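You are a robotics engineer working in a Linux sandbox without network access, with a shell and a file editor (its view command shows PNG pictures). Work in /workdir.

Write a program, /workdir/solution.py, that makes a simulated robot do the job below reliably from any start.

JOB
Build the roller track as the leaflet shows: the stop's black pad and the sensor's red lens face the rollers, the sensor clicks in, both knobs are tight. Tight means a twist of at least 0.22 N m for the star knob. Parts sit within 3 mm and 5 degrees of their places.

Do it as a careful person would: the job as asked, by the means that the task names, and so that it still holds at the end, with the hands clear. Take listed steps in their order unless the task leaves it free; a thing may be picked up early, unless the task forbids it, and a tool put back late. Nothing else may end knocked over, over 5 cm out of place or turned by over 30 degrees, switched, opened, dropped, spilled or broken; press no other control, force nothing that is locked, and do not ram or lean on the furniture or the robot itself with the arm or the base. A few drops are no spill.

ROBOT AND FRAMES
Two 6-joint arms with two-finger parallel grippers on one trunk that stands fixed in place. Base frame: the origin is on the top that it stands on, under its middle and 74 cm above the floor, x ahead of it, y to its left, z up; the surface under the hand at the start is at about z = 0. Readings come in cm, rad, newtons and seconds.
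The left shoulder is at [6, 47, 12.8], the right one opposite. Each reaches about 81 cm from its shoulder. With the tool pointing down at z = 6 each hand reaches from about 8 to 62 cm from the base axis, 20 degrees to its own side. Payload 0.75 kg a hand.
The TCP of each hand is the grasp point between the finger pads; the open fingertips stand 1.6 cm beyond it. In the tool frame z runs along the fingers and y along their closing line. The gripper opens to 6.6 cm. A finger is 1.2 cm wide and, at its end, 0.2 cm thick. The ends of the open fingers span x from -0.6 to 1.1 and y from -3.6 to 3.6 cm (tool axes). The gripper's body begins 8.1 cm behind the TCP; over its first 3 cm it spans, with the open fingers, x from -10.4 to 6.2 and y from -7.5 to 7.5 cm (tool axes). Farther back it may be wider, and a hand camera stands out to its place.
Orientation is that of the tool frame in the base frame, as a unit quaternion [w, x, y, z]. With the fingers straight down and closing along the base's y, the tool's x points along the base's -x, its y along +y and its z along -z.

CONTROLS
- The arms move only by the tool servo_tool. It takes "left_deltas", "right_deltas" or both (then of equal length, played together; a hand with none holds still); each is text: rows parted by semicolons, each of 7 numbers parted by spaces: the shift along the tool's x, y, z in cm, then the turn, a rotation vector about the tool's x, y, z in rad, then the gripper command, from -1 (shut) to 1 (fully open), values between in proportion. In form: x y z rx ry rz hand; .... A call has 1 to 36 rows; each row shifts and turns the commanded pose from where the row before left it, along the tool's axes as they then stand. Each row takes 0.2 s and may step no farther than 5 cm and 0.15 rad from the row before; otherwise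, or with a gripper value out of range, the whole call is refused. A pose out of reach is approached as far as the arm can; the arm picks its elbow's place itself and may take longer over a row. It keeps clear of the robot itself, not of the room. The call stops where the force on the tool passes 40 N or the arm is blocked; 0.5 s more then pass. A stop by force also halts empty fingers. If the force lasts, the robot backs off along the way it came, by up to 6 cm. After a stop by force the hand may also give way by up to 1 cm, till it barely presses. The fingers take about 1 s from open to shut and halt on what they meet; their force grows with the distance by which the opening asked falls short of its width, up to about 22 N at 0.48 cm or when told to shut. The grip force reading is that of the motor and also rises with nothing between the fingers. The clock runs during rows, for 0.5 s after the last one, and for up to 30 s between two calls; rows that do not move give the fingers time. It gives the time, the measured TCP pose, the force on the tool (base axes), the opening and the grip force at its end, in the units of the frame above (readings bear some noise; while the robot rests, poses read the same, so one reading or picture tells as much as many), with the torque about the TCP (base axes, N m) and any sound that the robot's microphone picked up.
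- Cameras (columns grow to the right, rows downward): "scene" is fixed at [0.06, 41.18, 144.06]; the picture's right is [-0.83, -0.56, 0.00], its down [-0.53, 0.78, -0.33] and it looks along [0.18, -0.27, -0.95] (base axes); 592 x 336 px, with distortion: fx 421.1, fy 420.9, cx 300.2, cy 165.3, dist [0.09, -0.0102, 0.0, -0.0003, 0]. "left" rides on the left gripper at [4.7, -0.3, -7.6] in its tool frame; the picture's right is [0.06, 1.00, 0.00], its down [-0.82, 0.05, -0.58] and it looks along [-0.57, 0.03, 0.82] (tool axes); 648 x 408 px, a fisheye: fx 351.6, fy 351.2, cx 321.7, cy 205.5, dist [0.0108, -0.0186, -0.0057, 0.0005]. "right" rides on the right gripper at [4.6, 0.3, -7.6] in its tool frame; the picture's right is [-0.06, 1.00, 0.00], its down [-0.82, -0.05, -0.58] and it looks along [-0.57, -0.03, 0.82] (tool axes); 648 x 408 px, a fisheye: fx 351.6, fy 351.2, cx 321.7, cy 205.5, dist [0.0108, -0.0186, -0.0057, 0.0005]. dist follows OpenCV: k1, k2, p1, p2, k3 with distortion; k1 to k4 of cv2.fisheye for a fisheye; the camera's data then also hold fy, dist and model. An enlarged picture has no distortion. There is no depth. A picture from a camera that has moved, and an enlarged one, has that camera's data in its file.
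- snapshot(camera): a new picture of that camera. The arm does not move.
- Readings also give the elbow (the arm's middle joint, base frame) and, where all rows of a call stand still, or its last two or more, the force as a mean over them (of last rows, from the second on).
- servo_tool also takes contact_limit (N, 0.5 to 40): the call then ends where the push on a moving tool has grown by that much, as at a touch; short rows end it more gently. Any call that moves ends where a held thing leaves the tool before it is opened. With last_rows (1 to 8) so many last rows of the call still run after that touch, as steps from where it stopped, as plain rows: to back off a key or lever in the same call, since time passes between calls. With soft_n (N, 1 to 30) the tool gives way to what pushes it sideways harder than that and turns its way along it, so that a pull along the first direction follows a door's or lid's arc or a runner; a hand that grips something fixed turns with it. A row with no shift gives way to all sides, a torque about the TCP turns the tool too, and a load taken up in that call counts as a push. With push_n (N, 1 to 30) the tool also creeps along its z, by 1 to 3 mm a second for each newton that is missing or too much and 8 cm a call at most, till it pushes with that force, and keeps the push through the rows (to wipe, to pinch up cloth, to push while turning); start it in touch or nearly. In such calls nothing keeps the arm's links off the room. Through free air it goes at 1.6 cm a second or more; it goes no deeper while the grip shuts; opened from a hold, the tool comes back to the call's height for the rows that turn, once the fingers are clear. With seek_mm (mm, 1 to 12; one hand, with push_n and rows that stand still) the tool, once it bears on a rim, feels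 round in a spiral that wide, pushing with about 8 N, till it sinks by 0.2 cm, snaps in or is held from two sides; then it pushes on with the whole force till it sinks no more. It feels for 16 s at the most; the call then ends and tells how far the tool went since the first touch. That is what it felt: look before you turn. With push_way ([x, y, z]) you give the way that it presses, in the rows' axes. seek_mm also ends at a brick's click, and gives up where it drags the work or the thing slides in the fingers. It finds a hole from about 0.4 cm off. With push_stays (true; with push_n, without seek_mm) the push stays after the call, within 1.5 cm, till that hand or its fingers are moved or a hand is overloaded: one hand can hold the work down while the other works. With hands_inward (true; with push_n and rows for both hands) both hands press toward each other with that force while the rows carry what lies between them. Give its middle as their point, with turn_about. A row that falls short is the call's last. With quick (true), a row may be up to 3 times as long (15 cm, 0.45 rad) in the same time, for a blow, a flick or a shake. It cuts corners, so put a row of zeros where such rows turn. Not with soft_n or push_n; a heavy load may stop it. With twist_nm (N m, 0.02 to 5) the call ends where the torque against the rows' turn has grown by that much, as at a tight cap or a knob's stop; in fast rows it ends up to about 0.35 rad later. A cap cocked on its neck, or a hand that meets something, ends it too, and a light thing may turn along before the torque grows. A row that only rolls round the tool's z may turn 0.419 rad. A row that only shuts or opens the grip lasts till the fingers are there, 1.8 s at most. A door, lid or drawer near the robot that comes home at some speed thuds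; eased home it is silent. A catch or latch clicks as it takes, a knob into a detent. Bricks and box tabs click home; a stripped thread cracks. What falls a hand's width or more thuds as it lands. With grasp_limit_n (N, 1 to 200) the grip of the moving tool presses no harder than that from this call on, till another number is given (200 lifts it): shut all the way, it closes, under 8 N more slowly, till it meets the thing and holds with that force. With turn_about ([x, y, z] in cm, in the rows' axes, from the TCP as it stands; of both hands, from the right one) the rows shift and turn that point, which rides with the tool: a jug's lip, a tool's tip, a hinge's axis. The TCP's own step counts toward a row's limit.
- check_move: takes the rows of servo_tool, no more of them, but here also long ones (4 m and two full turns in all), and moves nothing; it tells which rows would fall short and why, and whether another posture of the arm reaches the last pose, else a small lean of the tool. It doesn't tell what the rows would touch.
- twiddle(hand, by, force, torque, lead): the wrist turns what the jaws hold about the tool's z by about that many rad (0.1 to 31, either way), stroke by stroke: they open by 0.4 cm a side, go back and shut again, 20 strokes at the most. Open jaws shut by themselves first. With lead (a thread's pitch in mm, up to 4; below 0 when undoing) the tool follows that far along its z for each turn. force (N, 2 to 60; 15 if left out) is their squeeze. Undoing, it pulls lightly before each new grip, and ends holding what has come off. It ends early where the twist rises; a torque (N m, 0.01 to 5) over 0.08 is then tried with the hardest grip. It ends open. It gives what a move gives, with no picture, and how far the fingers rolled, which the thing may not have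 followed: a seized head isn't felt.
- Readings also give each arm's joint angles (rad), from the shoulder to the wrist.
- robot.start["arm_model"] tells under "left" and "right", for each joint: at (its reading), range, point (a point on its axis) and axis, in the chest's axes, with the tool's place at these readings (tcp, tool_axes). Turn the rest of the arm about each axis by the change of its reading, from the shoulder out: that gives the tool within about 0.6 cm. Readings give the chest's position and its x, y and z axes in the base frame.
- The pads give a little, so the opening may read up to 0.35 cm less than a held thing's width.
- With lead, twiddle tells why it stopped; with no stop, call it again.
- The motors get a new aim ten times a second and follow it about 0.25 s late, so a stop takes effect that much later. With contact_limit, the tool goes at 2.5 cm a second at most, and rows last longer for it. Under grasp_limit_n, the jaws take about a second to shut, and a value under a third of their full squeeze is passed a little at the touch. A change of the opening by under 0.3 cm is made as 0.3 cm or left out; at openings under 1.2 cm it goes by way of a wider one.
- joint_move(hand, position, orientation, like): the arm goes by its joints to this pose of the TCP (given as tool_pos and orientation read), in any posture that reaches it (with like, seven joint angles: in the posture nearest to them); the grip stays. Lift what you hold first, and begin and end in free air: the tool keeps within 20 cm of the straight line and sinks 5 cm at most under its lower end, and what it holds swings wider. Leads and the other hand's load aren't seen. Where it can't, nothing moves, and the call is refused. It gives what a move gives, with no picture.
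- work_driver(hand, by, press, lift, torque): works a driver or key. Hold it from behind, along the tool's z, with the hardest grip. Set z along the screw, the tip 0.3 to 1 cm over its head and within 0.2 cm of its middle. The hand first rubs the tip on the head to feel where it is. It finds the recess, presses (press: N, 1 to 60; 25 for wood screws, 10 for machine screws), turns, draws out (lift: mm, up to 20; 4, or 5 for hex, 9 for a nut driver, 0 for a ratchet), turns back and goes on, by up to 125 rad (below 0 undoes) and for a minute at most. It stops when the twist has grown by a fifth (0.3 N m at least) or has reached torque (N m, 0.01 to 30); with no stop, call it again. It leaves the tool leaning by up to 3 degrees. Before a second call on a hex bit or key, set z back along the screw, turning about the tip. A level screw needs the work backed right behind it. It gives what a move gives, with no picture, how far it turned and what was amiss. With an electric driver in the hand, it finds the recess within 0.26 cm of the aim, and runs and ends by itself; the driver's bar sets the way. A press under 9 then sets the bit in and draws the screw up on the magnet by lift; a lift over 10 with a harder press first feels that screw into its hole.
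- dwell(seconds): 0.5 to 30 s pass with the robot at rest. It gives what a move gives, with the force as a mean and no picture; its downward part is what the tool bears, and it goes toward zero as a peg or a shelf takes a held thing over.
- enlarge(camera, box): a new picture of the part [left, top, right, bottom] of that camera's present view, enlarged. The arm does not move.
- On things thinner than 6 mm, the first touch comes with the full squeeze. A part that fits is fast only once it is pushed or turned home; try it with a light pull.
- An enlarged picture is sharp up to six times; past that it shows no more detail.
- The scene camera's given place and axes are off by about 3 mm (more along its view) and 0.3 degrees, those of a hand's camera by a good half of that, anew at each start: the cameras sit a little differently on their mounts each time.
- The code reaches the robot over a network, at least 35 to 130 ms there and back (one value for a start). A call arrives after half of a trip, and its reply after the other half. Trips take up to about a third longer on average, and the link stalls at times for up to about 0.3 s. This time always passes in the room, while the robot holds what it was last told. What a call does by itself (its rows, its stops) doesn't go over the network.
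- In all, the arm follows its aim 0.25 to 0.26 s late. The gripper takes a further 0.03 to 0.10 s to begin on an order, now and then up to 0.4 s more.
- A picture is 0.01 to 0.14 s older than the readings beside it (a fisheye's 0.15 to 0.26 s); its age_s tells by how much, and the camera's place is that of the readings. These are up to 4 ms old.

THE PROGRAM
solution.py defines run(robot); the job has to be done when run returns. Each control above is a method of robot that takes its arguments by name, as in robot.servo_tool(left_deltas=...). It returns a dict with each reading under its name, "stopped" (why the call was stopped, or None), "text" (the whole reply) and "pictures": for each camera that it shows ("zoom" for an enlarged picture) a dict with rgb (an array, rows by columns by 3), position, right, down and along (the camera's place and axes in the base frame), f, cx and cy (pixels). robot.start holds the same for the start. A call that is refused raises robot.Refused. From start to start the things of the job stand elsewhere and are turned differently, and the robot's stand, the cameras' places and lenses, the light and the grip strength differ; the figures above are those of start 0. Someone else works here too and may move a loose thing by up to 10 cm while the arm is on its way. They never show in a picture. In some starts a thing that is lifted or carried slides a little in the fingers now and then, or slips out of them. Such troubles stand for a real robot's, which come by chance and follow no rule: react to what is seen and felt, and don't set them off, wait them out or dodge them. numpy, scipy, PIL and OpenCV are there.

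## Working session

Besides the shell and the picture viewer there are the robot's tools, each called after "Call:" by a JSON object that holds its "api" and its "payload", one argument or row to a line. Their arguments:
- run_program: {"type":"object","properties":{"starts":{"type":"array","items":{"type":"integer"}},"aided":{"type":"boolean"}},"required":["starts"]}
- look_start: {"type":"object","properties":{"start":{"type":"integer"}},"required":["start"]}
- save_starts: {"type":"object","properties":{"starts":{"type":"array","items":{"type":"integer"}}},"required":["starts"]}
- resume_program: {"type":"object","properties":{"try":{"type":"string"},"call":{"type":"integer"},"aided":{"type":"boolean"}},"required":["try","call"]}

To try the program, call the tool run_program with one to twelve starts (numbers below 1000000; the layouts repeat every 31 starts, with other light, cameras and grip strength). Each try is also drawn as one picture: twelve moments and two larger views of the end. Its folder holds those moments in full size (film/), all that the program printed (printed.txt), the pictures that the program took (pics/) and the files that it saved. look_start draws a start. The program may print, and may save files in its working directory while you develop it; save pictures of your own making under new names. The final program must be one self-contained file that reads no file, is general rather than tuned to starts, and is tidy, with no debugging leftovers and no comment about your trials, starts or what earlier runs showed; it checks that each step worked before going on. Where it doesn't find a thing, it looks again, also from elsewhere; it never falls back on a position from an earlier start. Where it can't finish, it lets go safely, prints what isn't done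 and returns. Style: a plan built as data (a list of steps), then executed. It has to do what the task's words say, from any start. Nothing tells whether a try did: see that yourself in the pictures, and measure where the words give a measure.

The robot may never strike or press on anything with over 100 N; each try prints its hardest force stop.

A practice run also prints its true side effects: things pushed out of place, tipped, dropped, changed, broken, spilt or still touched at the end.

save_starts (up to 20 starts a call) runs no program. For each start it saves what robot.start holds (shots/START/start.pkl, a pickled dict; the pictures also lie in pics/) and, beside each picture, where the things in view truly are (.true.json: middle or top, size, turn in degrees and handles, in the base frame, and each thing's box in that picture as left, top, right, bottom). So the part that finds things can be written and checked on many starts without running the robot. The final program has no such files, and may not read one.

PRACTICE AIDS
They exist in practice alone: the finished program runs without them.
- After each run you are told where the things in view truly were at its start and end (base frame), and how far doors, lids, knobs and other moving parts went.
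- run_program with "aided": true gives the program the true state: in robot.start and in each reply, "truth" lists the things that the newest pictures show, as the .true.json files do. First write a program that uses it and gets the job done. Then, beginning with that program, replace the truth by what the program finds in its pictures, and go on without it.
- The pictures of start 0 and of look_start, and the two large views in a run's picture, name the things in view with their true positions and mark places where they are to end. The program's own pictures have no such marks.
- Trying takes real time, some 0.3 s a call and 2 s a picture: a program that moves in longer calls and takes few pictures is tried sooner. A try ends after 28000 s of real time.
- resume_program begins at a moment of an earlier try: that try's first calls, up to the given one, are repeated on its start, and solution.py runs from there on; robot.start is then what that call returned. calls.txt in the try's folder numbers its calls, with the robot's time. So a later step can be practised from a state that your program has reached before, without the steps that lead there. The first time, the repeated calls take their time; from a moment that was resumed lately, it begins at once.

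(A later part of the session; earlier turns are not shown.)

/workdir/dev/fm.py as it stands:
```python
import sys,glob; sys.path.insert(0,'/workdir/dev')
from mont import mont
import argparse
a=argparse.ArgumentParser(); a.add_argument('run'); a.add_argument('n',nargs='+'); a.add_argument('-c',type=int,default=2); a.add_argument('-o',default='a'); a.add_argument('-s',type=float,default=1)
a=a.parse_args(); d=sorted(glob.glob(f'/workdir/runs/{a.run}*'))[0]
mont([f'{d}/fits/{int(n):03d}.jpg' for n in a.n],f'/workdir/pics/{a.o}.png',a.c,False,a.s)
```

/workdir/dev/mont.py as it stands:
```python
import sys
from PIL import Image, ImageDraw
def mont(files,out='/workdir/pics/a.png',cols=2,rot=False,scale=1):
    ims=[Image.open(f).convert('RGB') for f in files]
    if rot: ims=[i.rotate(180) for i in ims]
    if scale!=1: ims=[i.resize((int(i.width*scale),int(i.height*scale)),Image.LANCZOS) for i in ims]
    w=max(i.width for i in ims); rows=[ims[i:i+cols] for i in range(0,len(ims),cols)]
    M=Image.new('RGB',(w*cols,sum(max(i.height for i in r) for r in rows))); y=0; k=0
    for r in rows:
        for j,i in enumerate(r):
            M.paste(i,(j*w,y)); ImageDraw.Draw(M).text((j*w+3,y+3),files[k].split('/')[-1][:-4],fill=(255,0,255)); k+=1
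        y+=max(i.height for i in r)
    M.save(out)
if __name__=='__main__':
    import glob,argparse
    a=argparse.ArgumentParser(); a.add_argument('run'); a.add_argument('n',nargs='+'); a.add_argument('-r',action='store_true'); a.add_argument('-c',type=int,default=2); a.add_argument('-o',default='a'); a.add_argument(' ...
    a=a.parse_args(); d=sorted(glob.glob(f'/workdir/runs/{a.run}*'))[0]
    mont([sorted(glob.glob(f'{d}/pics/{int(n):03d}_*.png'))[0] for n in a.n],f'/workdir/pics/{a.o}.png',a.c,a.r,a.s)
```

```bash
cd /workdir; grep -v "sweep" runs/044_start23/dev.log | grep -i "knob" | grep -v "guess" | cut -c1-170 | awk -F'|' '$1<330' | head -70; echo; grep -v "sweep" runs/044_start23/dev.log | awk -F'|' '$1>1560 && $1<1625' | cut -c1-200 | head -60
```

```text
41|71 sort star knob ['18.4/0.90', '19.9/0.91', '17.9/0.90']
41|71 tinted 0.81 star knob
41|71 fit#21  scene z x0.3 star knob m0.91 n39 d0.19/1.8 
42|71 sort star knob ['-9.6/0.09', '-9.0/0.10', '-9.4/0.09']
42|71 fit#22 no scene z x0.7 star knob m0.10 n29 d0.58/0.0 
43|71 sort star knob ['-0.5/0.41', '-1.0/0.39', '-1.7/0.38']
43|71 fit#23 no scene z x1.2 star knob m0.41 n33 d0.97/4.4 
44|71 sort star knob ['-9.4/0.10', '-9.5/0.08', '-8.9/0.11']
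44|71 fit#24 no scene z x1.0 star knob m0.11 n29 d0.83/0.0 
51|84 sort star knob ['4.0/0.49', '3.3/0.49', '-0.2/0.41']
51|84 fit#31 no left z x0.4 star knob m0.49 n48 d0.18/4.3 
55|84 sort star knob ['-8.9/0.10', '-9.5/0.09', '-9.5/0.09']
55|84 fit#35 no scene z x0.5 star knob m0.10 n29 d0.40/0.0 
55|84 sort star knob ['-8.7/0.10', '-9.6/0.09', '-9.4/0.09']
55|84 fit#36 no scene z x0.5 star knob m0.10 n29 d0.42/0.0 
56|84 sort star knob ['-8.3/0.10', '-8.3/0.10', '-8.9/0.10']
56|84 fit#37 no scene z x0.4 star knob m0.10 n28 d0.36/0.1 
57|84 sort star knob ['-8.7/0.10', '-9.2/0.10', '-9.6/0.09']
57|84 fit#38 no scene z x0.6 star knob m0.10 n29 d0.50/0.1 
62|100 sort star knob ['-5.8/0.28', '-5.0/0.30', '-4.8/0.31']
62|100 fit#43 no right z x1.0 star knob m0.31 n48 d0.56/9.1 
63|100 sort star knob ['-22.5/0.09', '-19.5/0.12', '-24.9/0.05']
63|100 fit#44 no right z x0.6 star knob m0.12 n69 d0.50/2.2 
63|100 sort star knob ['-19.5/0.12', '-22.6/0.08', '-21.9/0.09']
63|100 fit#45 no right z x0.5 star knob m0.12 n68 d0.44/0.4 
66|100 sort star knob ['-9.4/0.10', '-9.7/0.08', '-9.9/0.09']
66|100 fit#47 no scene z x1.1 star knob m0.10 n29 d0.89/0.1 
67|100 sort star knob ['-8.1/0.11', '-8.8/0.09', '-8.8/0.10']
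67|100 fit#48 no scene z x0.3 star knob m0.11 n28 d0.27/0.1 
68|100 sort star knob ['-9.1/0.10', '-9.7/0.09', '-9.1/0.09']
68|100 fit#49 no scene z x0.8 star knob m0.10 n29 d0.66/0.1 
68|100 sort star knob ['-8.9/0.10', '-9.6/0.10', '-9.6/0.09']
68|100 fit#50 no scene z x0.8 star knob m0.10 n29 d0.62/0.0 
74|116 sort star knob ['-8.9/0.10', '-9.3/0.09', '-9.5/0.08']
74|116 fit#51 no scene z x0.6 star knob m0.10 n29 d0.48/0.0 
74|116 sort star knob ['-9.1/0.10', '-9.7/0.09', '-9.8/0.09']
74|116 fit#52 no scene z x0.6 star knob m0.10 n29 d0.48/0.1 
75|116 sort star knob ['-8.0/0.11', '-8.1/0.11', '-8.6/0.10']
75|116 fit#53 no scene z x0.4 star knob m0.11 n28 d0.30/0.1 
75|116 sort star knob ['-8.3/0.11', '-8.8/0.10', '-8.7/0.10']
75|116 fit#54 no scene z x0.7 star knob m0.11 n28 d0.53/0.0 
80|128 sort star knob ['-25.9/0.13', '-26.2/0.13', '-28.3/0.12']
80|128 fit#55 no right z x0.9 star knob m0.13 n93 d0.71/0.3 
81|128 sort star knob ['-26.4/0.12', '-26.6/0.10', '-29.3/0.07']
81|128 fit#56 no right z x1.7 star knob m0.12 n90 d0.89/14.9 
81|128 sort star knob ['-26.3/0.14', '-27.5/0.10', '-30.2/0.08']
81|128 fit#57 no right z x1.6 star knob m0.14 n95 d0.71/16.3 
82|128 sort star knob ['-27.8/0.12', '-25.4/0.13', '-27.9/0.10']
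82|128 fit#58 no right z x0.9 star knob m0.13 n92 d0.70/1.3 
84|128 sort star knob ['-8.4/0.11', '-9.1/0.10', '-9.0/0.10']
84|128 fit#59 no scene z x0.6 star knob m0.11 n29 d0.49/0.1 
84|128 sort star knob ['-8.0/0.12', '-8.3/0.11', '-8.8/0.10']
84|128 fit#60 no scene z x0.4 star knob m0.12 n28 d0.30/0.1 
84|128 sort star knob ['-8.9/0.10', '-9.7/0.09', '-9.6/0.09']
84|128 fit#61 no scene z x0.7 star knob m0.10 n29 d0.56/0.1 
84|128 sort star knob ['-9.1/0.10', '-9.7/0.09', '-10.0/0.08']
84|128 fit#62 no scene z x0.9 star knob m0.10 n29 d0.69/0.1 
89|144 sort star knob ['-15.0/0.08', '-15.5/0.12', '-15.3/0.07']
89|144 fit#63 no left z x0.5 star knob m0.08 n46 d0.37/0.6 
91|144 sort star knob ['-8.3/0.12', '-9.2/0.10', '-9.1/0.10']
91|144 fit#64 no scene z x0.5 star knob m0.12 n29 d0.42/0.1 
91|144 sort star knob ['-8.6/0.10', '-9.2/0.10', '-9.5/0.09']
91|144 fit#65 no scene z x0.5 star knob m0.10 n29 d0.41/0.0 
91|144 sort star knob ['-9.0/0.10', '-9.6/0.10', '-9.6/0.09']
91|144 fit#66 no scene z x0.7 star knob m0.10 n29 d0.57/0.1 
92|144 sort star knob ['-8.3/0.11', '-8.8/0.10', '-9.2/0.10']
92|144 fit#67 no scene z x0.7 star knob m0.11 n28 d0.58/0.1 
98|155 sort star knob ['-8.9/0.10', '-9.2/0.11', '-9.5/0.08']
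98|155 fit#68 no scene z x0.8 star knob m0.10 n29 d0.61/0.0 
98|155 sort star knob ['-8.9/0.11', '-9.7/0.08', '-9.6/0.10']

1561|3800 travel left [19.48 39.37 10.74] routes [0.5] 2.50 2.50
1564|3803 travel left [19.48 39.37 10.74] routes [0.5] 2.50 2.50
1567|3805 travel left [21.97 44.89 14.16] routes [0.5] 2.50 2.50
1570|3808 travel left [17.75 36.23 12.28] routes [0.5] 2.50 2.50
1573|3813 travel left [ 4.9  31.56 15.31] routes [-1.59 -1.59 -1.59 -0.81 -0.05 -1.59  0.5 ] 2.50 2.50
1580|3832 sort star knob ['16.2/0.50', '-19.4/0.28', '-12.0/0.33']
1580|3832 fit#754 no left z x0.8 star knob m0.50 n167 d0.20/11.3 
1581|3832 sort star knob ['7.4/0.48', '1.5/0.41', '7.3/0.47']
1581|3832 fit#755 no left z x0.8 star knob m0.48 n98 d0.52/4.7 
1581|3832 sort star knob ['-24.7/0.19', '-27.3/0.18', '-17.3/0.24']
1581|3832 fit#756 no left z x0.8 star knob m0.24 n105 d0.65/4.1 
1582|3832 sort star knob ['-31.4/0.13', '-41.7/0.14', '-29.9/0.22']
1582|3832 fit#757 no left z x0.7 star knob m0.22 n170 d0.47/4.4 
1582|3832 travel left [11.71 32.78 14.87] routes [-0.89 -0.89 -0.89 -0.74  0.18] 2.50 2.50
1587|3849    guess 14 m0.51 n128 [10.7  33.45  1.24] up [0.01 0.03 1.  ] 
1587|3849    guess 13 m0.51 n129 [10.69 33.42  2.32] up [ 0.01 -0.03 -1.  ] 
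1587|3849    guess 10 m0.50 n132 [10.61 33.44  1.27] up [-0.01  0.09  1.  ] 
1587|3849    guess 10 m0.48 n130 [10.73 33.45  1.21] up [0.04 0.02 1.  ] 
1587|3849 fit#758 guess left z x0.0 star knob m0.51 n128 d0.00/0.0 
1587|3849 travel left [ 6.91 29.28 13.56] routes [-0.63 -0.63 -0.63  0.24] 2.50 2.50
1591|3869    guess 55 m0.62 n254 [10.72 33.43  1.19] up [0.02 0.02 1.  ] 
1591|3869    guess 50 m0.60 n256 [10.73 33.43  1.18] up [0.02 0.02 1.  ] 
1591|3869    guess 47 m0.59 n261 [10.71 33.41  2.29] up [ 0.02 -0.02 -1.  ] 
1591|3869    guess 43 m0.57 n269 [10.71 33.42  2.29] up [ 0.01  0.01 -1.  ] 
1591|3869 fit#759 guess left z x0.4 star knob m0.72 n126 d0.03/0.0 
1591|3869 travel left [18.81 34.53 12.36] routes [-1.56 -1.56 -1.56  0.5 ] 2.50 2.50
1595|3887    guess 111 m0.69 n389 [10.71 33.39  1.21] up [0.01 0.01 1.  ] 
1595|3887    guess 106 m0.68 n391 [10.71 33.39  1.2 ] up [0.01 0.   1.  ] 
1595|3887    guess 77 m0.61 n410 [10.65 33.38  1.26] up [-0.01  0.04  1.  ] 
1595|3887    guess 65 m0.57 n402 [10.69 33.38  2.3 ] up [ 0.02 -0.01 -1.  ] 
1595|3887 fit#760 guess left z x0.7 star knob m0.82 n135 d0.06/0.1 
1595|3887 plan star knob [('left', 33, '2', [11.0, 33.0]), ('left', 33, '2', [48.0, 47.0]), ('left', 0, '0', [48.0, 47.0]), ('left', 0, '0', [23.0, 5.0])]
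1595|3887 travel left [13.62 29.63 12.43] routes [-0.28 -0.28 -0.28  0.5 ] 2.50 2.50
1599|3901 sort star knob ['21.8/0.93', '18.2/0.92', '17.9/0.91']
1599|3901 fit#761  left  x0.3 star knob m0.93 n41 d0.09/0.2 
1600|3903 travel left [11.95 31.7   4.92] routes [0.15] 2.50 1.34
1603|3905 fit#762  left  x0.5 star knob m0.87 n67 d0.06/0.1 
1603|3905 settled 0.12
1604|3907 settled 0.08
1606|3908 fit#763  left  x0.2 star knob m0.68 n84 d0.01/0.2 
1606|3908 fit#764 w left  x0.1 star knob m0.67 n84 d0.01/0.3 
1606|3908 stray? star knob 0.68 -> 0.67, 23.0 -> 22.7
1607|3910 GRIP star knob 3.25 [ 0.04 -0.05 -0.03 -0.08 -0.12  0.3 ]
1609|3913 plan star knob [('left', 204, '0', [10.0, 33.0]), ('left', 204, '2', [48.0, 47.0]), ('left', 3, '0', [48.0, 47.0]), ('left', 3, '0', [23.0, 5.0])]
1609|3913 travel left [48.76 47.    5.59] routes [-0.89 -0.08 -0.35 -0.23 -0.29 -0.35  0.15] 1.63 2.50
1615|3925 fit#765  left  x0.3 star knob m0.67 n84 d0.03/0.2  ; frame m0.00 n0 d0.00/0.0  ; guide rail m0.00 n0 d0.00/0.0  ; guide rail m0.00 n0 d0.00/0.0 
1615|3925 fit#766  scene z x0.5 star knob m0.76 n31 d0.07/0.1  ; frame m0.00 n0 d0.06/0.0  ; guide rail m0.00 n0 d0.06/0.0  ; guide rail m0.00 n0 d0.06/0.0 
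1615|3925 fit#767  right z x2.5 star knob m0.74 n44 d0.12/0.2  ; frame m0.89 n162 d0.25/0.3  ; guide rail m0.96 n173 d0.24/0.3  ; guide rail m0.00 n0 d0.23/0.3 
1615|3925 fit#768 w left  x0.2 star knob m0.67 n84 d0.03/0.2  ; frame m0.00 n0 d0.00/0.0  ; guide rail m0.00 n0 d0.00/0.0  ; guide rail m0.00 n0 d0.00/0.0 
1615|3925 fit#769 w scene z x0.5 star knob m0.76 n31 d0.07/0.3  ; frame m0.00 n0 d0.06/0.0  ; guide rail m0.00 n0 d0.06/0.0  ; guide rail m0.00 n0 d0.06/0.0 
1615|3925 fit#770 w right z x2.5 star knob m0.74 n44 d0.13/0.2  ; frame m0.90 n162 d0.25/0.3  ; guide rail m0.96 n173 d0.24/0.3  ; guide rail m0.00 n0 d0.23/0.3 
1615|3925 stray? star knob 0.70 -> 0.71, 221.2 -> 221.4
1615|3925 fit#771 w right z x1.8 star knob m0.74 n44 d0.11/0.2  ; frame m0.91 n162 d0.25/0.3  ; guide rail m0.96 n174 d0.24/0.3  ; guide rail m0.00 n0 d0.25/0.3 
1615|3925 fit#772 w scene z x0.9 star knob m0.77 n30 d0.16/0.2  ; frame m0.00 n0 d0.12/0.0  ; guide rail m0.00 n0 d0.12/0.0  ; guide rail m0.00 n0 d0.12/0.0 
1615|3925 fit#773 w left  x1.7 star knob m0.66 n83 d0.18/0.2  ; frame m0.00 n0 d0.13/0.0  ; guide rail m0.00 n0 d0.14/0.0  ; guide rail m0.00 n0 d0.12/0.0 
1615|3925 stray? star knob 0.70 -> 0.70, 221.2 -> 223.0
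1615|3925 inhand [-0.68 -0.    2.62] [ 76.61 132.2   20.18] sd [0.04 0.04 0.05 0.77 0.77 0.5 ]
1616|3931 settled 0.08
1621|3937 plan star knob [('left', 5, '0', [48.0, 47.0]), ('left', 5, '0', [23.0, 5.0])]
1621|3937 travel left [48.   47.   13.68] routes [0.5] 2.50 2.50
```

```bash
cd /workdir; grep "sweep.*knob" runs/044_start23/dev.log | python3 -c "
import sys,re
for l in sys.stdin:
    m=re.findall(r'-?\d+\.?\d*',l.split('knob')[1]); v=list(map(float,m))
    if abs(v[1]-9.5)<3 and abs(v[2]-33.6)<3: print(l.strip())
" | head -30; grep "travel" runs/044_start23/dev.log | awk -F'|' '$1>40 && $1<260' | cut -c1-120 | head -50
```

```text
120|194 sweep left star knob 0.70 [10.5 33.6  0. ]
773|2010 sweep left star knob 0.71 [10.2 33.6  2.5]
1333|3338 sweep left star knob 0.71 [10.5 33.3  0. ]
1553|3782 sweep left star knob 0.72 [11.57 32.68  0.86]
1579|3832 sweep left star knob 0.78 [11.68 34.36  0.86]
1581|3832 sweep left star knob 0.52 [10.16 36.43  7.62]
1581|3832 sweep left star knob 0.45 [ 8.18 35.51  4.5 ]
1582|3832 sweep left star knob 0.78 [11.68 34.36  0.86]
1587|3849 sweep left star knob 0.55 [10.59 33.43  0.  ]
1587|3849 sweep left star knob 0.49 [10.59 33.43  2.5 ]
1587|3849 sweep left star knob 0.37 [ 9.35 33.21  1.62]
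1587|3849 sweep left star knob 0.39 [ 9.48 32.17  1.62]
1587|3849 sweep left star knob 0.37 [10.59 31.58  1.62]
1587|3849 sweep left star knob 0.35 [11.82 33.65  1.62]
1587|3849 sweep left star knob 0.39 [11.01 34.6   1.62]
1587|3849 sweep left star knob 0.51 [ 9.79 34.38  0.86]
1587|3849 sweep left star knob 0.53 [ 9.36 33.64  0.86]
1587|3849 sweep left star knob 0.51 [ 9.79 32.48  0.86]
1587|3849 sweep left star knob 0.52 [10.59 32.19  0.86]
1587|3849 sweep left star knob 0.47 [11.81 33.21  0.86]
1587|3849 sweep left star knob 0.54 [11.38 34.38  0.86]
44|71 travel left [22.15 37.56 33.11] routes [0.5] 2.50 2.50
57|84 travel left [33. 45. 22.] routes [0.5] 2.50 2.50
58|96 travel right [ 28.78 -35.7   34.78] routes [0.5] 2.50 2.50
68|100 travel right [ 33. -45.  22.] routes [0.5] 2.50 2.50
69|110 travel left [38.94 36.22 33.11] routes [0.5] 2.50 2.50
75|116 travel left [33. 45. 22.] routes [0.5] 2.50 2.50
76|123 travel right [ 39.11 -36.13  33.26] routes [0.5] 2.50 2.50
84|128 travel right [ 33. -45.  22.] routes [0.5] 2.50 2.50
85|139 travel left [39.   19.58 30.56] routes [0.5] 2.50 2.50
92|144 travel left [33. 45. 22.] routes [0.5] 2.50 2.50
93|150 travel right [ 39.11 -19.45  30.73] routes [0.5] 2.50 2.50
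98|155 travel right [ 33. -45.  22.] routes [0.5] 2.50 2.50
99|161 travel left [27.92 48.27 26.06] routes [0.5] 2.50 2.50
105|167 travel left [33. 45. 22.] routes [0.5] 2.50 2.50
106|175 travel right [ 27.75 -51.8   34.78] routes [0.5] 2.50 2.50
116|180 travel right [ 33. -45.  22.] routes [0.5] 2.50 2.50
117|189 travel left [14.6  27.69 26.37] routes [0.5] 2.50 2.50
124|194 travel left [33. 45. 22.] routes [0.5] 2.50 2.50
125|200 travel right [ 14.66 -27.47  26.44] routes [0.5] 2.50 2.50
131|205 travel right [ 33. -45.  22.] routes [0.5] 2.50 2.50
132|213 travel left [24.5  15.48 33.11] routes [0.5] 2.50 2.50
142|218 travel left [33. 45. 22.] routes [0.5] 2.50 2.50
143|227 travel right [ 24.57 -15.3   33.26] routes [0.5] 2.50 2.50
151|233 travel right [ 33. -45.  22.] routes [0.5] 2.50 2.50
152|241 travel left [17.95 64.67 26.37] routes [0.5] 2.50 2.50
160|251 travel left [33. 45. 22.] routes [0.5] 2.50 2.50
162|263 travel right [ 22.52 -53.27  33.26] routes [0.5] 2.50 2.50
171|276 travel right [ 33. -45.  22.] routes [0.5] 2.50 2.50
176|291 travel left [32.18 55.35 17.7 ] routes [0.5] 2.50 2.50
179|303 travel left [34.11 47.49 15.23] routes [0.5] 2.50 2.50
182|321 travel left [30.45 62.53 15.23] routes [0.5] 2.50 2.50
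186|334 travel left [34.11 47.47 15.29] routes [0.5] 2.50 2.50
194|346 travel left [33.33 54.07 16.31] routes [0.5] 2.50 2.50
197|358 travel left [34.82 46.13 13.84] routes [0.5] 2.50 2.50
200|379 travel left [32.   61.34 13.84] routes [0.5] 2.50 2.50
204|392 travel left [30.45 62.54 15.29] routes [0.5] 2.50 2.50
212|396 travel left [32.48 56.78 17.95] routes [0.5] 2.50 2.50
215|409 travel left [34.77 49.02 15.48] routes [0.5] 2.50 2.50
218|428 travel left [30.43 63.87 15.48] routes [0.5] 2.50 2.50
222|440 travel left [33. 45. 22.] routes [0.5] 2.50 2.50
223|445 travel left [22.15 37.56 33.11] routes [0.5] 2.50 2.50
230|450 travel left [33. 45. 22.] routes [0.5] 2.50 2.50
231|462 travel right [ 53.27 -11.56  21.12] routes [0.5] 2.50 2.50
234|468 travel right [ 57.31 -12.54  15.49] routes [0.5] 2.50 2.50
237|484 travel right [52.59 -4.27 15.49] routes [0.5] 2.50 2.50
240|490 travel right [ 56.9  -13.17  13.9 ] routes [0.5] 2.50 2.50
248|497 travel right [52.43 -7.75 13.9 ] routes [0.5] 2.50 2.50
256|508 travel right [ 33. -45.  22.] routes [0.5] 2.50 2.50
257|522 travel left [51.77  5.72 18.15] routes [0.5] 2.50 2.50
```

```bash
cd /workdir; awk -F'|' '$1>=120 && $1<=123' runs/044_start23/dev.log | cut -c1-170; n=$(awk -F'|' '$1>=120 && $1<=123' runs/044_start23/dev.log | grep -o "fit#[0-9]*" | head -1 | cut -d# -f2); python3 dev/fm.py 044_start23 $n 754 758 760; cp pics/a.png pics/b.png; python3 - <<'E'
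import cv2
a=cv2.imread('/workdir/runs/044_start23/pics/120_left.png'); b=cv2.imread('/workdir/runs/044_start23/pics/121_zoom.png'); print(a.shape,b.shape)
import numpy as np
b=cv2.resize(b,(int(b.shape[1]*408/b.shape[0]),408)); cv2.imwrite('/workdir/pics/a.png',np.hstack([a,b]))
E
```

```text
120|194 sweep left star knob 0.70 [10.5 33.6  0. ]
121|194 sort star knob ['37.1/0.67', '34.2/0.67', '38.5/0.68']
121|194 fit#83 no left z x0.9 star knob m0.68 n139 d0.10/8.0 
121|194 sweep left star knob 0.38 [33.9 54.   0. ]
121|194 sweep left star knob 0.36 [43.2 39.3  0. ]
121|194 sweep left star knob 0.35 [15.6 42.3  0. ]
122|194 sweep scene star knob 0.53 [ 28.5 -62.4   0. ]
123|194 sort star knob ['-9.3/0.10', '-9.8/0.09', '-9.7/0.10']
123|194 fit#84 no scene z x0.9 star knob m0.10 n29 d0.74/0.0 
123|194 sweep scene star knob 0.49 [ 58.5 -62.7   0. ][ WARN:0@0.008] global loadsave.cpp:275 findDecoder imread_('/workdir/runs/044_start23/pics/120_left.png'): can't open/read file: check file path/integrity
[ WARN:0@0.008] global loadsave.cpp:275 findDecoder imread_('/workdir/runs/044_start23/pics/121_zoom.png'): can't open/read file: check file path/integrity
Traceback (most recent call last):
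  File "<stdin>", line 2, in <module>
AttributeError: 'NoneType' object has no attribute 'shape'
```

View /workdir/pics/a.png

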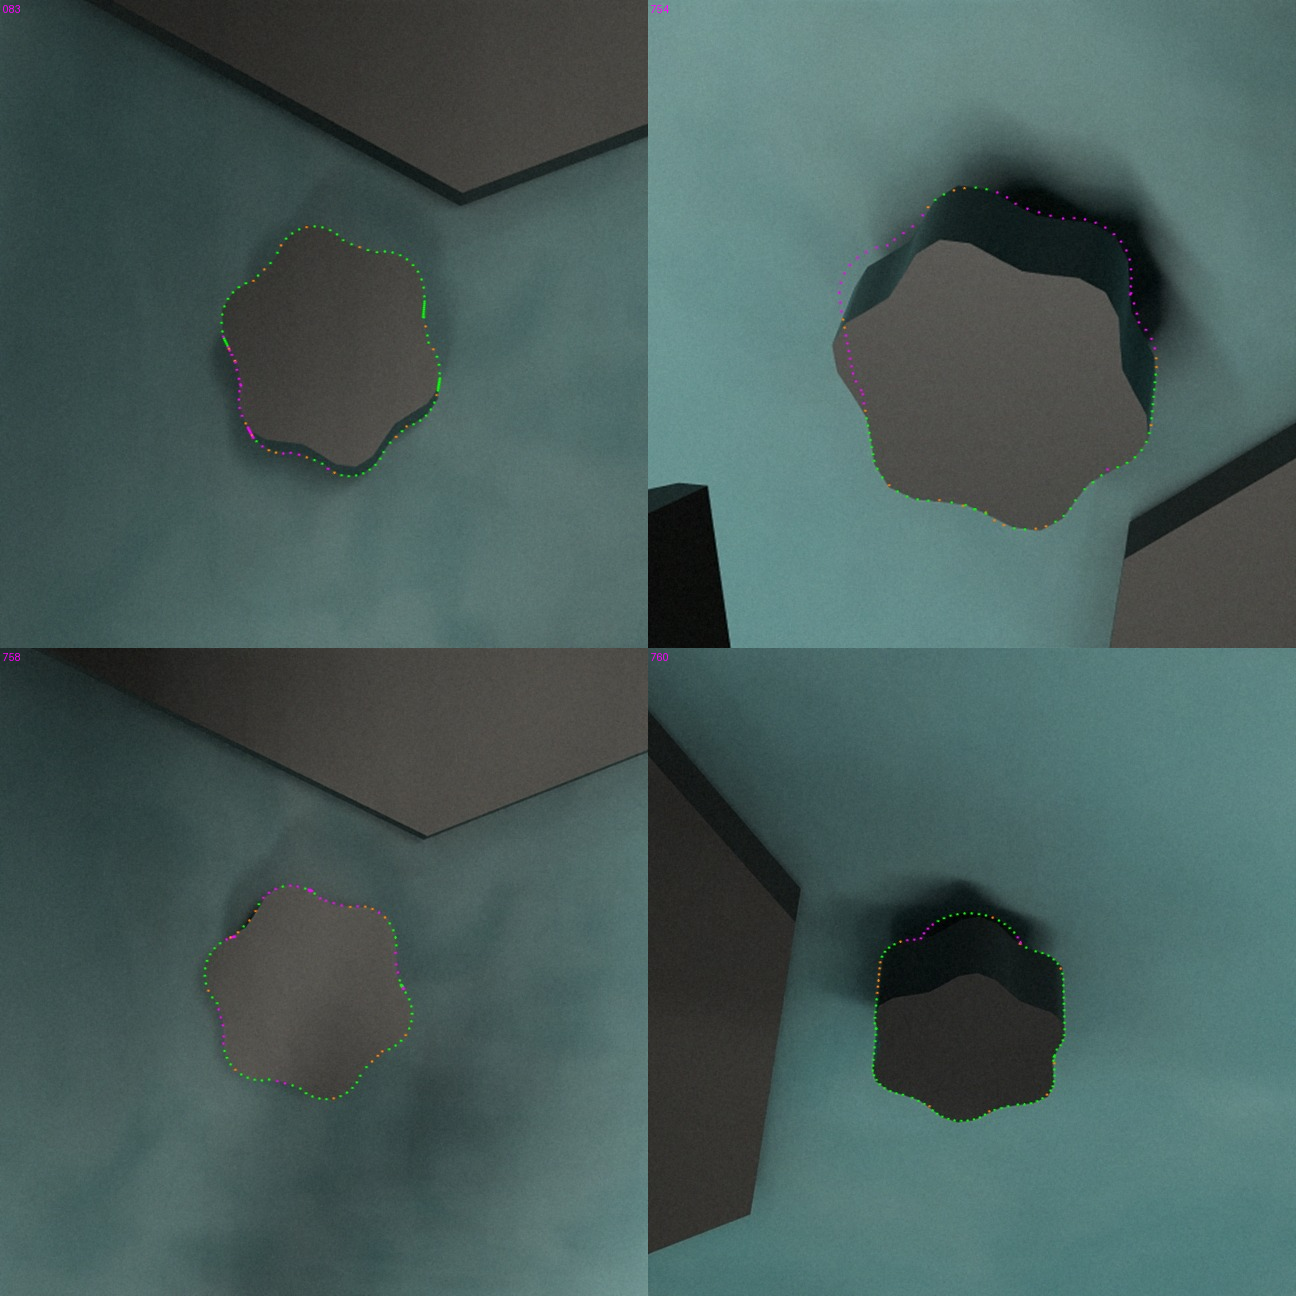

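View /workdir/pics/b.png

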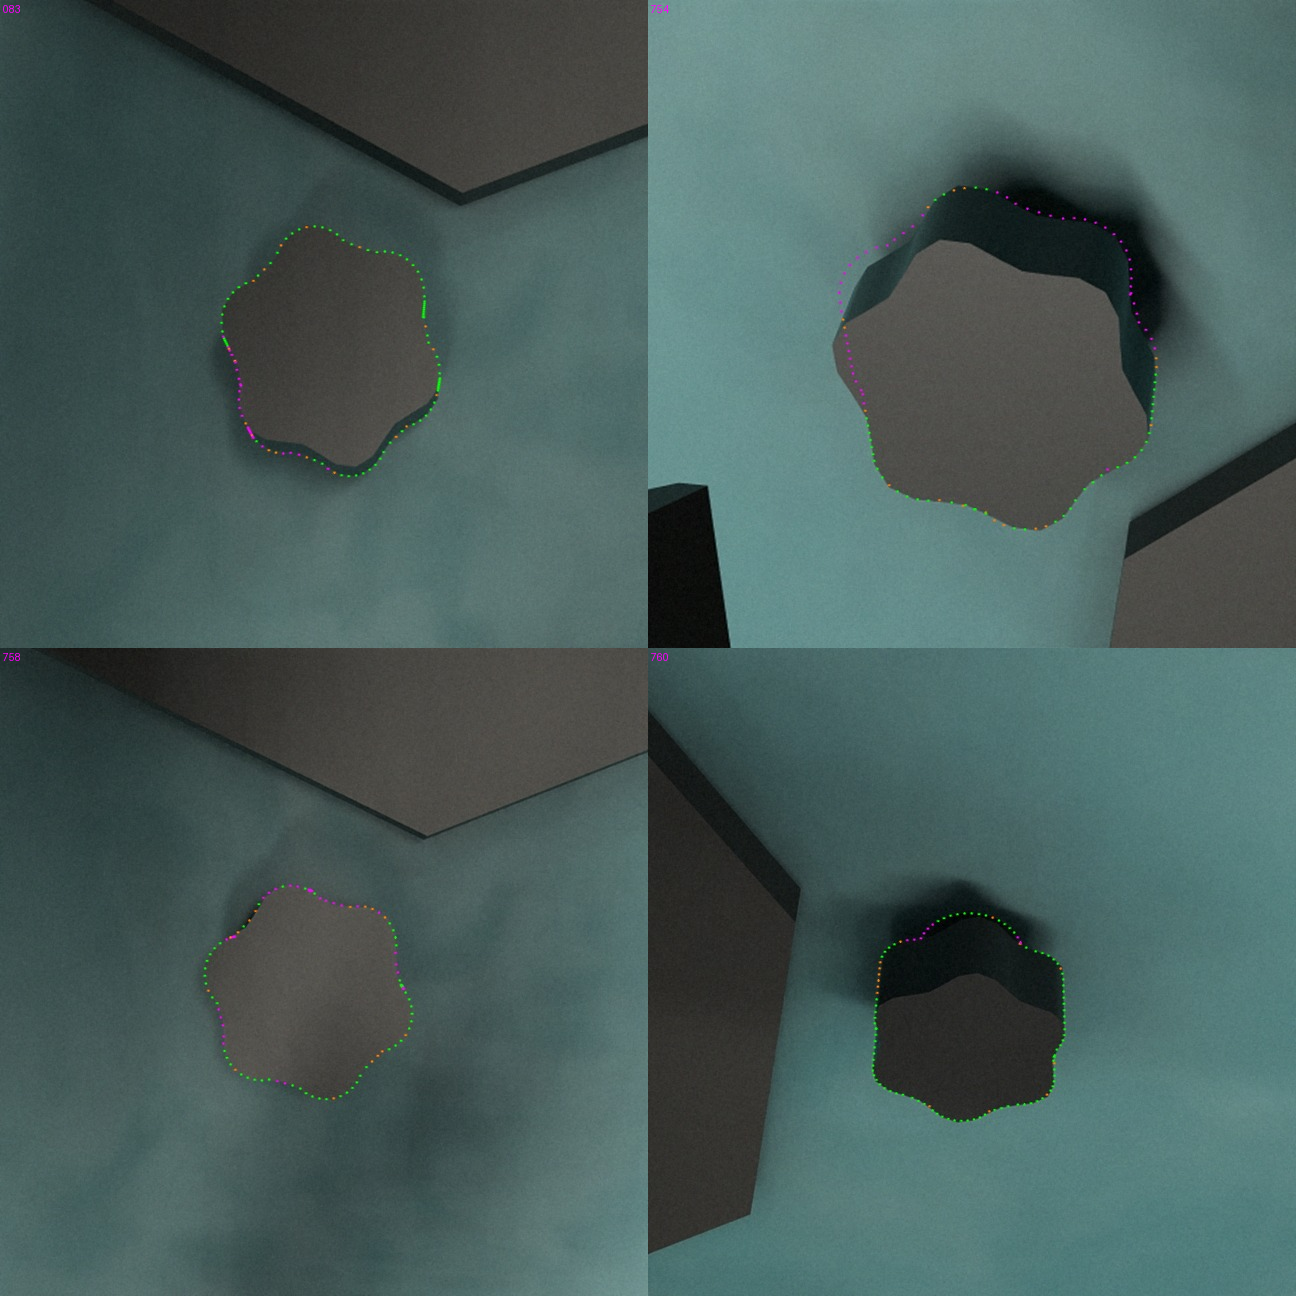

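```bash
cd /workdir; sed -n 1,245p src/c_vision.py
```

```text
# --------------------------------------------------------------------------------------
# Pictures, and fitting shapes to the edges in them
# --------------------------------------------------------------------------------------

# The mix of red, green and blue in which a surface is brighter than what is around it.
FEATURES = {"top": (1.0, 0, 0), "wood": (1.0, 0, -0.7), "yellow": (0.5, 0.5, -1.0),
            "red": (1.0, -1.0, 0), "blue": (-0.5, -1.0, 1.5), "dark": (-0.3, -0.7, 0), "black": (0.6, -1.4, 0),
            "paper": (0.5, 0.3, 0.2), "bench": (-1.5, 1.5, 0), "any": (0, 0, 0)}


class View:
    """A picture with the camera that took it, which must not have moved since."""

    def __init__(self, picture, camera):
        self.camera, self.rgb = camera, np.asarray(picture["rgb"])[..., :3]
        self.focus = np.array([picture["f"], picture.get("fy", picture["f"])])
        self.centre = np.array([picture["cx"], picture["cy"]], float)
        self.fisheye = picture.get("model") == "fisheye"
        self.dist = list(picture.get("dist", np.zeros(5)))
        self.size = np.array(self.rgb.shape[1::-1])
        self.image = cv2.GaussianBlur(self.rgb.astype(np.float32), (0, 0), 0.7)

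    def pixels(self, X):
        """Where points given in the camera's axes show in the picture."""
        k = self.dist
        if self.fisheye:
            r = np.hypot(X[..., 0], X[..., 1]) + 1e-9
            t = np.minimum(np.arctan2(r, X[..., 2]), 1.2)
            t2 = t * t
            u = X[..., :2] * (t * (1 + t2 * (k[0] + t2 * (k[1] + t2 * (k[2] + t2 * k[3])))) / r)[..., None]
        else:
            u = X[..., :2] / np.maximum(X[..., 2:], 1e-3)
            r2 = np.minimum((u * u).sum(-1, keepdims=True), 3.0)
            u = u * (1 + r2 * (k[0] + r2 * k[1]))
        return u * self.focus + self.centre

    def inside(self, pixels, margin=3):
        return ((pixels > margin) & (pixels < self.size - 1 - margin)).all(axis=-1)

    def project(self, points):
        """Where points in the room show in the picture."""
        return self.pixels(apply(inverse(self.camera.pose), points))

    def shows(self, points, margin=3):
        return (apply(inverse(self.camera.pose), points)[:, 2] > 1) & self.inside(self.project(points), margin)

    def slopes(self, blur):
        """How the colours change along the columns and the rows, per width of the blur."""
        soft = cv2.GaussianBlur(self.image, (0, 0), 0.55 * blur)
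        return [cv2.Sobel(soft, cv2.CV_32F, *d, borderType=cv2.BORDER_REPLICATE) * (blur / 8) for d in ((1, 0), (0, 1))]

    def colours(self, pixels):
        shape = pixels.shape[:-1]
        grid = pixels.astype(np.float32).reshape(shape[0], -1, 2)
        found = cv2.remap(self.image, grid[..., 0], grid[..., 1], cv2.INTER_LINEAR, borderMode=cv2.BORDER_REPLICATE)
        return found.reshape(shape + (3,))


class Edges:
    """The edge points of a shape that show in a view, and the way across each of them."""

    def __init__(self, view, shape, in_camera, blockers, up, cropped=True):
        eye = inverse(in_camera)[:3, 3]
        sight = unit(eye - shape.at)
        see_a, see_b = (shape.a * sight).sum(1), (shape.b * sight).sum(1)
        rank_a = np.where(see_a > 0.08, shape.a @ up, -9)
        rank_b = np.where(see_b > 0.08, shape.b @ up, -9)
        outline = (see_a > 0) != (see_b > 0)
        first = np.where(outline, see_a > 0, rank_a > rank_b)[:, None]
        face, other = np.where(first, shape.a, shape.b), np.where(first, shape.b, shape.a)
        level = face @ up > 0.9
        keep = outline | (shape.sharp & level & (np.minimum(see_a, see_b) > 0))
        keep &= (shape.looks != "top") | level
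        for looks in ("dark", "black"):
            dark = np.flatnonzero(keep & (shape.looks == looks))
            behind = shape.at[dark] + 0.03 * unit(shape.a + shape.b)[dark] - 6 * sight[dark]
            keep[dark] = outline[dark] & ~shape.blocks(behind, eye, looks)
        X = apply(in_camera, shape.at)
        keep &= (X[:, 2] > 0.3 * np.linalg.norm(X, axis=1)) & (view.inside(view.pixels(X)) | (not cropped))
        index = np.flatnonzero(keep)
        index = index[~shape.blocks(shape.at[index], eye)]
        index = index[~hidden(X[index], np.zeros(3), blockers)]
        looks = np.where(~outline & np.isin(shape.looks, ("yellow", "red", "blue")), "any", shape.looks)
        self.view, self.at, self.looks = view, shape.at[index], looks[index]
        X, R = X[index], in_camera[:3, :3]
        self.pixels = view.pixels(X)
        step = view.pixels(X + 0.01 * shape.along[index] @ R.T) - self.pixels
        self.across = unit(step[:, ::-1] * [1, -1])
        inward = np.where(shape.sharp[index, None], np.cross(face[index], shape.along[index]), -face[index])
        inward *= np.where(shape.sharp[index], -np.sign((inward * other[index]).sum(1)), 1)[:, None]
        side = ((view.pixels(X + 0.01 * inward @ R.T) - self.pixels) * self.across).sum(1)
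        self.across *= (np.sign(side) * np.where(shape.hole[index], -1, 1))[:, None]
        self.share = np.minimum(np.linalg.norm(step, axis=1) * 100 * shape.length[index] / 5, 1.5)
        self.play = np.hypot(1.2, 0.025 * view.focus[0] / np.linalg.norm(X, axis=1))      # pixels that it may be off
        self.mix = np.array([FEATURES[name] for name in self.looks]).reshape(-1, 3)

    def __len__(self):
        return len(self.at)

    def contrast(self, change):
        """How well changes of colour across the edges suit their looks."""
        signed = (change * self.mix[:, None]).sum(-1)
        return np.where((self.looks == "any")[:, None], np.linalg.norm(change, axis=-1) * 0.6, signed)

    def search(self, reach):
        """For each point the nearest clear edge: how far across it lies, and its strength."""
        steps = np.arange(-reach - 2, reach + 2.1, 0.5)
        line = self.view.colours(self.pixels[:, None] + steps[:, None] * self.across[:, None])
        strength = self.contrast((line[:, 4:] - line[:, :-4]) / 2)
        middle, places = strength[:, 1:-1], steps[3:-3]
        peak = (middle >= strength[:, :-2]) & (middle > strength[:, 2:]) & (middle > 2.5)
        merit = np.where(peak, np.sqrt(np.abs(middle)) * np.exp(-0.5 * (places / reach) ** 2), 0)
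        best, each = merit.argmax(1), np.arange(len(self))
        a, b, c = (strength[each, best + k] for k in range(3))
        offset = places[best] + 0.25 * (a - c) / np.minimum(a - 2 * b + c, -1e-6)
        found = merit[each, best] > 0
        return np.where(found, offset, 0), np.where(found, b, 0)


class Fit:
    """Brings the bodies' edges onto those in a view, by moving the bodies and the camera.

    A body is a shape with its pose in the room. The covariance is that of the camera's pose and
    of each body's, all in their own axes. `others` stand still and `riders` move with the camera;
    both only hide what lies behind them.
    """

    def __init__(self, view, camera, bodies, covariance, others=(), riders=()):
        self.view, self.others, self.riders = view, list(others), list(riders)
        self.shapes = [shape for shape, _ in bodies]
        self.start = [camera] + [place for _, place in bodies]
        sizes, ways = np.linalg.eigh(covariance)
        self.root = (ways * np.sqrt(np.abs(sizes)))[:, sizes > 1e-10]
        self.x = np.zeros(self.root.shape[1])
        self.information = np.eye(len(self.x))

    @property
    def poses(self):
        """The camera's pose, then the bodies'."""
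        steps = (self.root @ self.x).reshape(-1, 6)
        return [T @ nudge(step) for T, step in zip(self.start, steps)]

    @property
    def covariance(self):
        return self.root @ np.linalg.solve(self.information, self.root.T)

    def edges(self):
        """Yields each body's edges, and how their pixels move with the unknowns."""
        camera, *places = self.poses
        seen = [(shape, inverse(camera) @ T) for shape, T in list(zip(self.shapes, places)) + self.others] + self.riders
        for k, (shape, T) in enumerate(seen[:len(places)]):
            edges = Edges(self.view, shape, T, seen[:k] + seen[k + 1:], places[k][2, :3])
            if len(edges):
                X = apply(T, edges.at)
                slope = np.stack([(self.view.pixels(X + d) - edges.pixels) * 1e3 for d in np.eye(3) * 1e-3], -1)
                own = slope @ T[:3, :3]
                J = np.dstack([own, np.cross(edges.at[:, None], own)]) @ self.root[6 * k + 6:6 * k + 12]
                yield k, edges, J - np.dstack([slope, np.cross(X[:, None], slope)]) @ self.root[:6]

    def refine(self, reaches):
        for reach in reaches:
            rows = [(np.einsum("ni,nij->nj", e.across, J), *e.search(reach), e.share) for _, e, J in self.edges()]
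            if not rows:
                break
            J, offset, strength, share = map(np.concatenate, zip(*rows))
            base = 0.5 * share * np.minimum(strength / 10, 1)
            step = np.zeros(len(self.x))
            for width in np.geomspace(reach, max(0.8, reach / 5), 5):
                weight = base / (1 + ((offset - J @ step) / width) ** 2) ** 2
                self.information = (J.T * weight) @ J + np.eye(len(step))
                step = np.linalg.solve(self.information, J.T @ (weight * offset) - self.x)
            self.x = self.x + step
        return self.rate()

    def rate(self):
        """Notes for each body how much edge should show, and what share of it does."""
        self.shown, met = np.full(len(self.shapes), 1e-6), np.zeros(len(self.shapes))
        for k, edges, _ in self.edges():
            offset, strength = edges.search(3)
            self.shown[k] += edges.share.sum()
            met[k] += edges.share @ (np.minimum(strength / 5, 1) * np.exp(-0.5 * (offset / edges.play) ** 2))
        self.match = met / self.shown
        self.score = met.sum() - 0.4 * self.shown.sum() - 0.5 * self.x @ self.x
        return self

    def guesses(self, count):
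        """The most promising values of the unknowns, from a grid over their main effects."""
        view, parts = self.view, [(e, J) for _, e, J in self.edges()]
        if not parts:
            return []
        pixels, across, mix, share = (np.concatenate([getattr(e, n) for e, _ in parts])
                                      for n in ("pixels", "across", "mix", "share"))
        J = np.concatenate([J for _, J in parts])
        pick = evenly(share, 160)
        pixels, across, mix, J = pixels[pick], across[pick], mix[pick], J[pick]
        _, sizes, ways = np.linalg.svd(J.reshape(-1, J.shape[2]) / np.sqrt(len(J)), full_matrices=False)
        sizes, ways, pitch = sizes[:4], ways[:4], 2.5
        while np.prod(2 * (3 * sizes // pitch) + 1) > 30000:
            pitch *= 1.1
        axes = [np.arange(-n, n + 1) * pitch / (s + 1e-9) for s in sizes for n in [3 * s // pitch]]
        grid = np.stack(np.meshgrid(*axes), -1).reshape(-1, len(sizes))
        grid = grid[(grid ** 2).sum(1) < 13] @ ways
        slopes = view.slopes(pitch)
        merit = -0.5 * (grid ** 2).sum(1)
        for p, n, m, j in zip(pixels, across, mix, J):
            at = p + grid @ j.T
            col, row = np.clip(at + 0.5, 0, view.size - 1).astype(int).T
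            value = edge_strength([s[row, col] for s in slopes], n, m)
            merit += np.where(view.inside(at), np.clip(value / 25, -0.3, 1), 0.15)
        best = []
        while len(best) < count and merit.max() > -np.inf:
            best.append(grid[merit.argmax()])
            merit[np.linalg.norm((grid - best[-1]) @ ways.T * sizes, axis=1) < 2.2 * pitch] = -np.inf
        return [self.x + step for step in best if np.linalg.norm(step @ ways.T * sizes) > 2]

    def solve(self, count=3):
        tries = []
        for x in [self.x] + self.guesses(count):
            self.x = x
            tries.append((self.refine((7, 5, 3)).score, self.x))
        self.x = max(tries, key=lambda t: t[0])[1]
        return self.refine((4, 2.5, 2.5))


def evenly(shares, count):
    """So many indices, each about as often as its share has it."""
    return np.searchsorted(np.cumsum(shares), (np.arange(count) + 0.5) / count * shares.sum())


def edge_strength(slopes, across, mix):
    """How clearly the slopes of colour show an edge with that way across it and that mix."""
    change, aside = (slopes[0] * a + slopes[1] * b for a, b in (across, (across[1], -across[0])))
    if np.any(mix):
        return change @ mix - 0.7 * np.abs(aside @ mix)
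    return 0.4 * (np.linalg.norm(change, axis=-1) - np.linalg.norm(aside, axis=-1))


def likeness(colours, bench, tint):
    """How well colours suit a tint, from 0 to 1."""
    ratio = np.log((colours + 10) / (bench + 10))
    hue = np.hypot(ratio[..., 0] - ratio[..., 1] - tint[0], ratio[..., 2] - ratio[..., 1] - tint[1])
    shade = ratio[..., 1] - tint[2]
    return np.exp(-0.5 * (hue / (0.05 + 0.35 * np.hypot(*tint[:2]))) ** 2 - 0.5 * (shade / 0.55) ** 2)
```

```bash
cd /workdir; python3 - <<'E'
import re,collections
L=open('/workdir/runs/044_start23/dev.log').read().split('\n')
last=None
for i,l in enumerate(L):
    m=re.match(r'(\d+)\|(\d+) sweep (\w+) star knob ([\d.]+) (.*)',l)
    if m: last=m
    m2=re.match(r'(\d+)\|\d+ fit#(\d+)  (\w+) z.*star knob m([\d.]+) n(\d+)',l)
    if m2 and int(m2[1])<1600 and not 1078<int(m2[1])<1260: print(m2[1],m2[2],m2[3],m2[4],m2[5],last[4],last[5],L[i-1].split(' ',1)[1][:30])
E
```

```text
41 21 scene 0.91 39 0.73 [34.5 54.6  0. ] tinted 0.81 star knob
176 117 scene 0.73 43 0.76 [34.82 55.28  3.86] tinted 0.78 star knob
230 143 left 0.63 70 0.54 [62.3  -3.24  4.62] tinted 0.75 star knob
280 171 left 0.63 145 0.44 [60.49 -6.7   3.12] tinted 0.46 star knob
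297 180 left 0.69 69 0.39 [63.19 -5.8   2.36] tinted 0.63 star knob
317 181 scene 0.64 43 0.77 [34.82 55.28  3.86] tinted 0.96 star knob
372 208 scene 0.74 42 0.76 [34.82 55.28  3.86] tinted 0.79 star knob
432 236 scene 0.67 42 0.77 [34.82 55.28  3.86] tinted 0.94 star knob
488 263 scene 0.73 42 0.76 [34.82 55.28  3.86] tinted 0.80 star knob
548 291 scene 0.81 38 0.77 [33.9 55.2  1.5] tinted 0.95 star knob
582 304 left 0.92 103 0.76 [34.46 55.73  1.5 ] tinted 0.69 star knob
604 314 scene 0.74 42 0.77 [34.82 55.28  3.86] tinted 0.78 star knob
662 340 scene 0.71 42 0.76 [34.82 55.28  3.86] tinted 0.92 star knob
677 344 left 0.78 130 0.71 [34.87 53.27  5.5 ] tinted 0.63 star knob
716 363 scene 0.74 42 0.75 [34.82 55.28  3.86] tinted 0.79 star knob
732 367 left 0.90 132 0.72 [34.86 53.58  1.5 ] tinted 0.50 star knob
775 382 left 0.89 51 0.59 [33.9 54.6  1.5] tinted 0.43 star knob
829 403 scene 0.74 42 0.76 [34.82 55.28  3.86] tinted 0.80 star knob
888 430 scene 0.75 43 0.76 [34.82 55.28  3.86] tinted 0.79 star knob
904 434 left 0.90 133 0.71 [34.87 53.58  1.5 ] tinted 0.49 star knob
964 463 scene 0.73 42 0.76 [34.82 55.28  3.86] tinted 0.79 star knob
980 467 left 0.67 130 0.71 [34.88 53.28  5.5 ] tinted 0.60 star knob
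1028 490 scene 0.74 42 0.76 [34.82 55.28  3.86] tinted 0.76 star knob
1260 556 scene 0.00 0 0.75 [35.28 55.93  3.86] fit#555  left  x2.5 star knob 
1260 557 right 0.94 82 0.75 [35.28 55.93  3.86] fit#556  scene z x2.1 star kno
1490 718 right 0.67 37 0.50 [48.6 -8.7  5.5] tinted 0.58 star knob
1555 753 left 0.68 61 0.49 [10.5  38.45  1.62] tinted 0.73 star knob
```

```bash
cd /workdir; awk -F'|' '($1>=773 && $1<=775)||($1>=1333 && $1<=1335)' runs/044_start23/dev.log | cut -c1-130 | head -24; ls -d runs/*/fits | wc -l; ls -d runs/*/fits | tail -40 | tr '\n' ' '; du -sh runs; df -h . | tail -1
```

```text
773|2010 sort star knob ['-0.7/0.39', '3.0/0.44', '-1.8/0.39']
773|2010 fit#380 no left z x1.3 star knob m0.44 n91 d0.70/12.9 
773|2010 sweep left star knob 0.71 [10.2 33.6  2.5]
774|2010 sort star knob ['27.3/0.61', '29.0/0.62', '23.1/0.59']
774|2010 fit#381 no left z x1.2 star knob m0.62 n136 d0.87/7.7 
774|2010 sweep left star knob 0.59 [33.9 54.6  1.5]
775|2010 sort star knob ['6.6/0.50', '23.3/0.89', '22.5/0.93']
775|2010 tinted 0.43 star knob
775|2010 fit#382  left z x1.9 star knob m0.89 n51 d1.53/3.1 
775|2010 travel left [33.16 55.04 14.8 ] routes [0.5] 2.50 2.50
1333|3338 sweep left star knob 0.71 [10.5 33.3  0. ]
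1334|3338 sort star knob ['33.8/0.65', '33.4/0.65', '30.9/0.64']
1334|3338 fit#604 no left z x0.9 star knob m0.65 n138 d0.19/7.1 
1334|3338 sweep left star knob 0.41 [15.6 42.   0. ]
1334|3338 sweep left star knob 0.36 [45.6 39.   0. ]
1334|3338 sweep left star knob 0.34 [27.9 -3.6  0. ]
1335|3338 sweep scene star knob 0.51 [ 27.9 -62.4   0. ]
101
runs/032_start125/fits runs/032_start126/fits runs/032_start128/fits runs/032_start129/fits runs/032_start130/fits runs/032_start131/fits runs/032_start132/fits runs/032_start133/fits runs/032_start135/fits runs/032_start42/fits runs/032_start70/fits runs/032_start95/fits runs/033_start155/fits runs/033_start157/fits runs/033_start159/fits runs/033_start160/fits runs/033_start162/fits runs/033_start164/fits runs/033_start166/fits runs/033_start169/fits runs/034_start156/fits runs/034_start158/fits runs/034_start161/fits runs/034_start163/fits runs/034_start165/fits runs/034_start167/fits runs/034_start168/fits runs/034_start170/fits runs/035_start163/fits runs/039_start163/fits runs/040_start186/fits runs/040_start188/fits runs/040_start190/fits runs/040_start191/fits runs/040_start193/fits runs/040_start197/fits runs/040_start199/fits runs/040_start201/fits runs/044_start22/fits runs/044_start23/fits 19G	runs
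/dev/vda        252G   21G   61G  26% /
```

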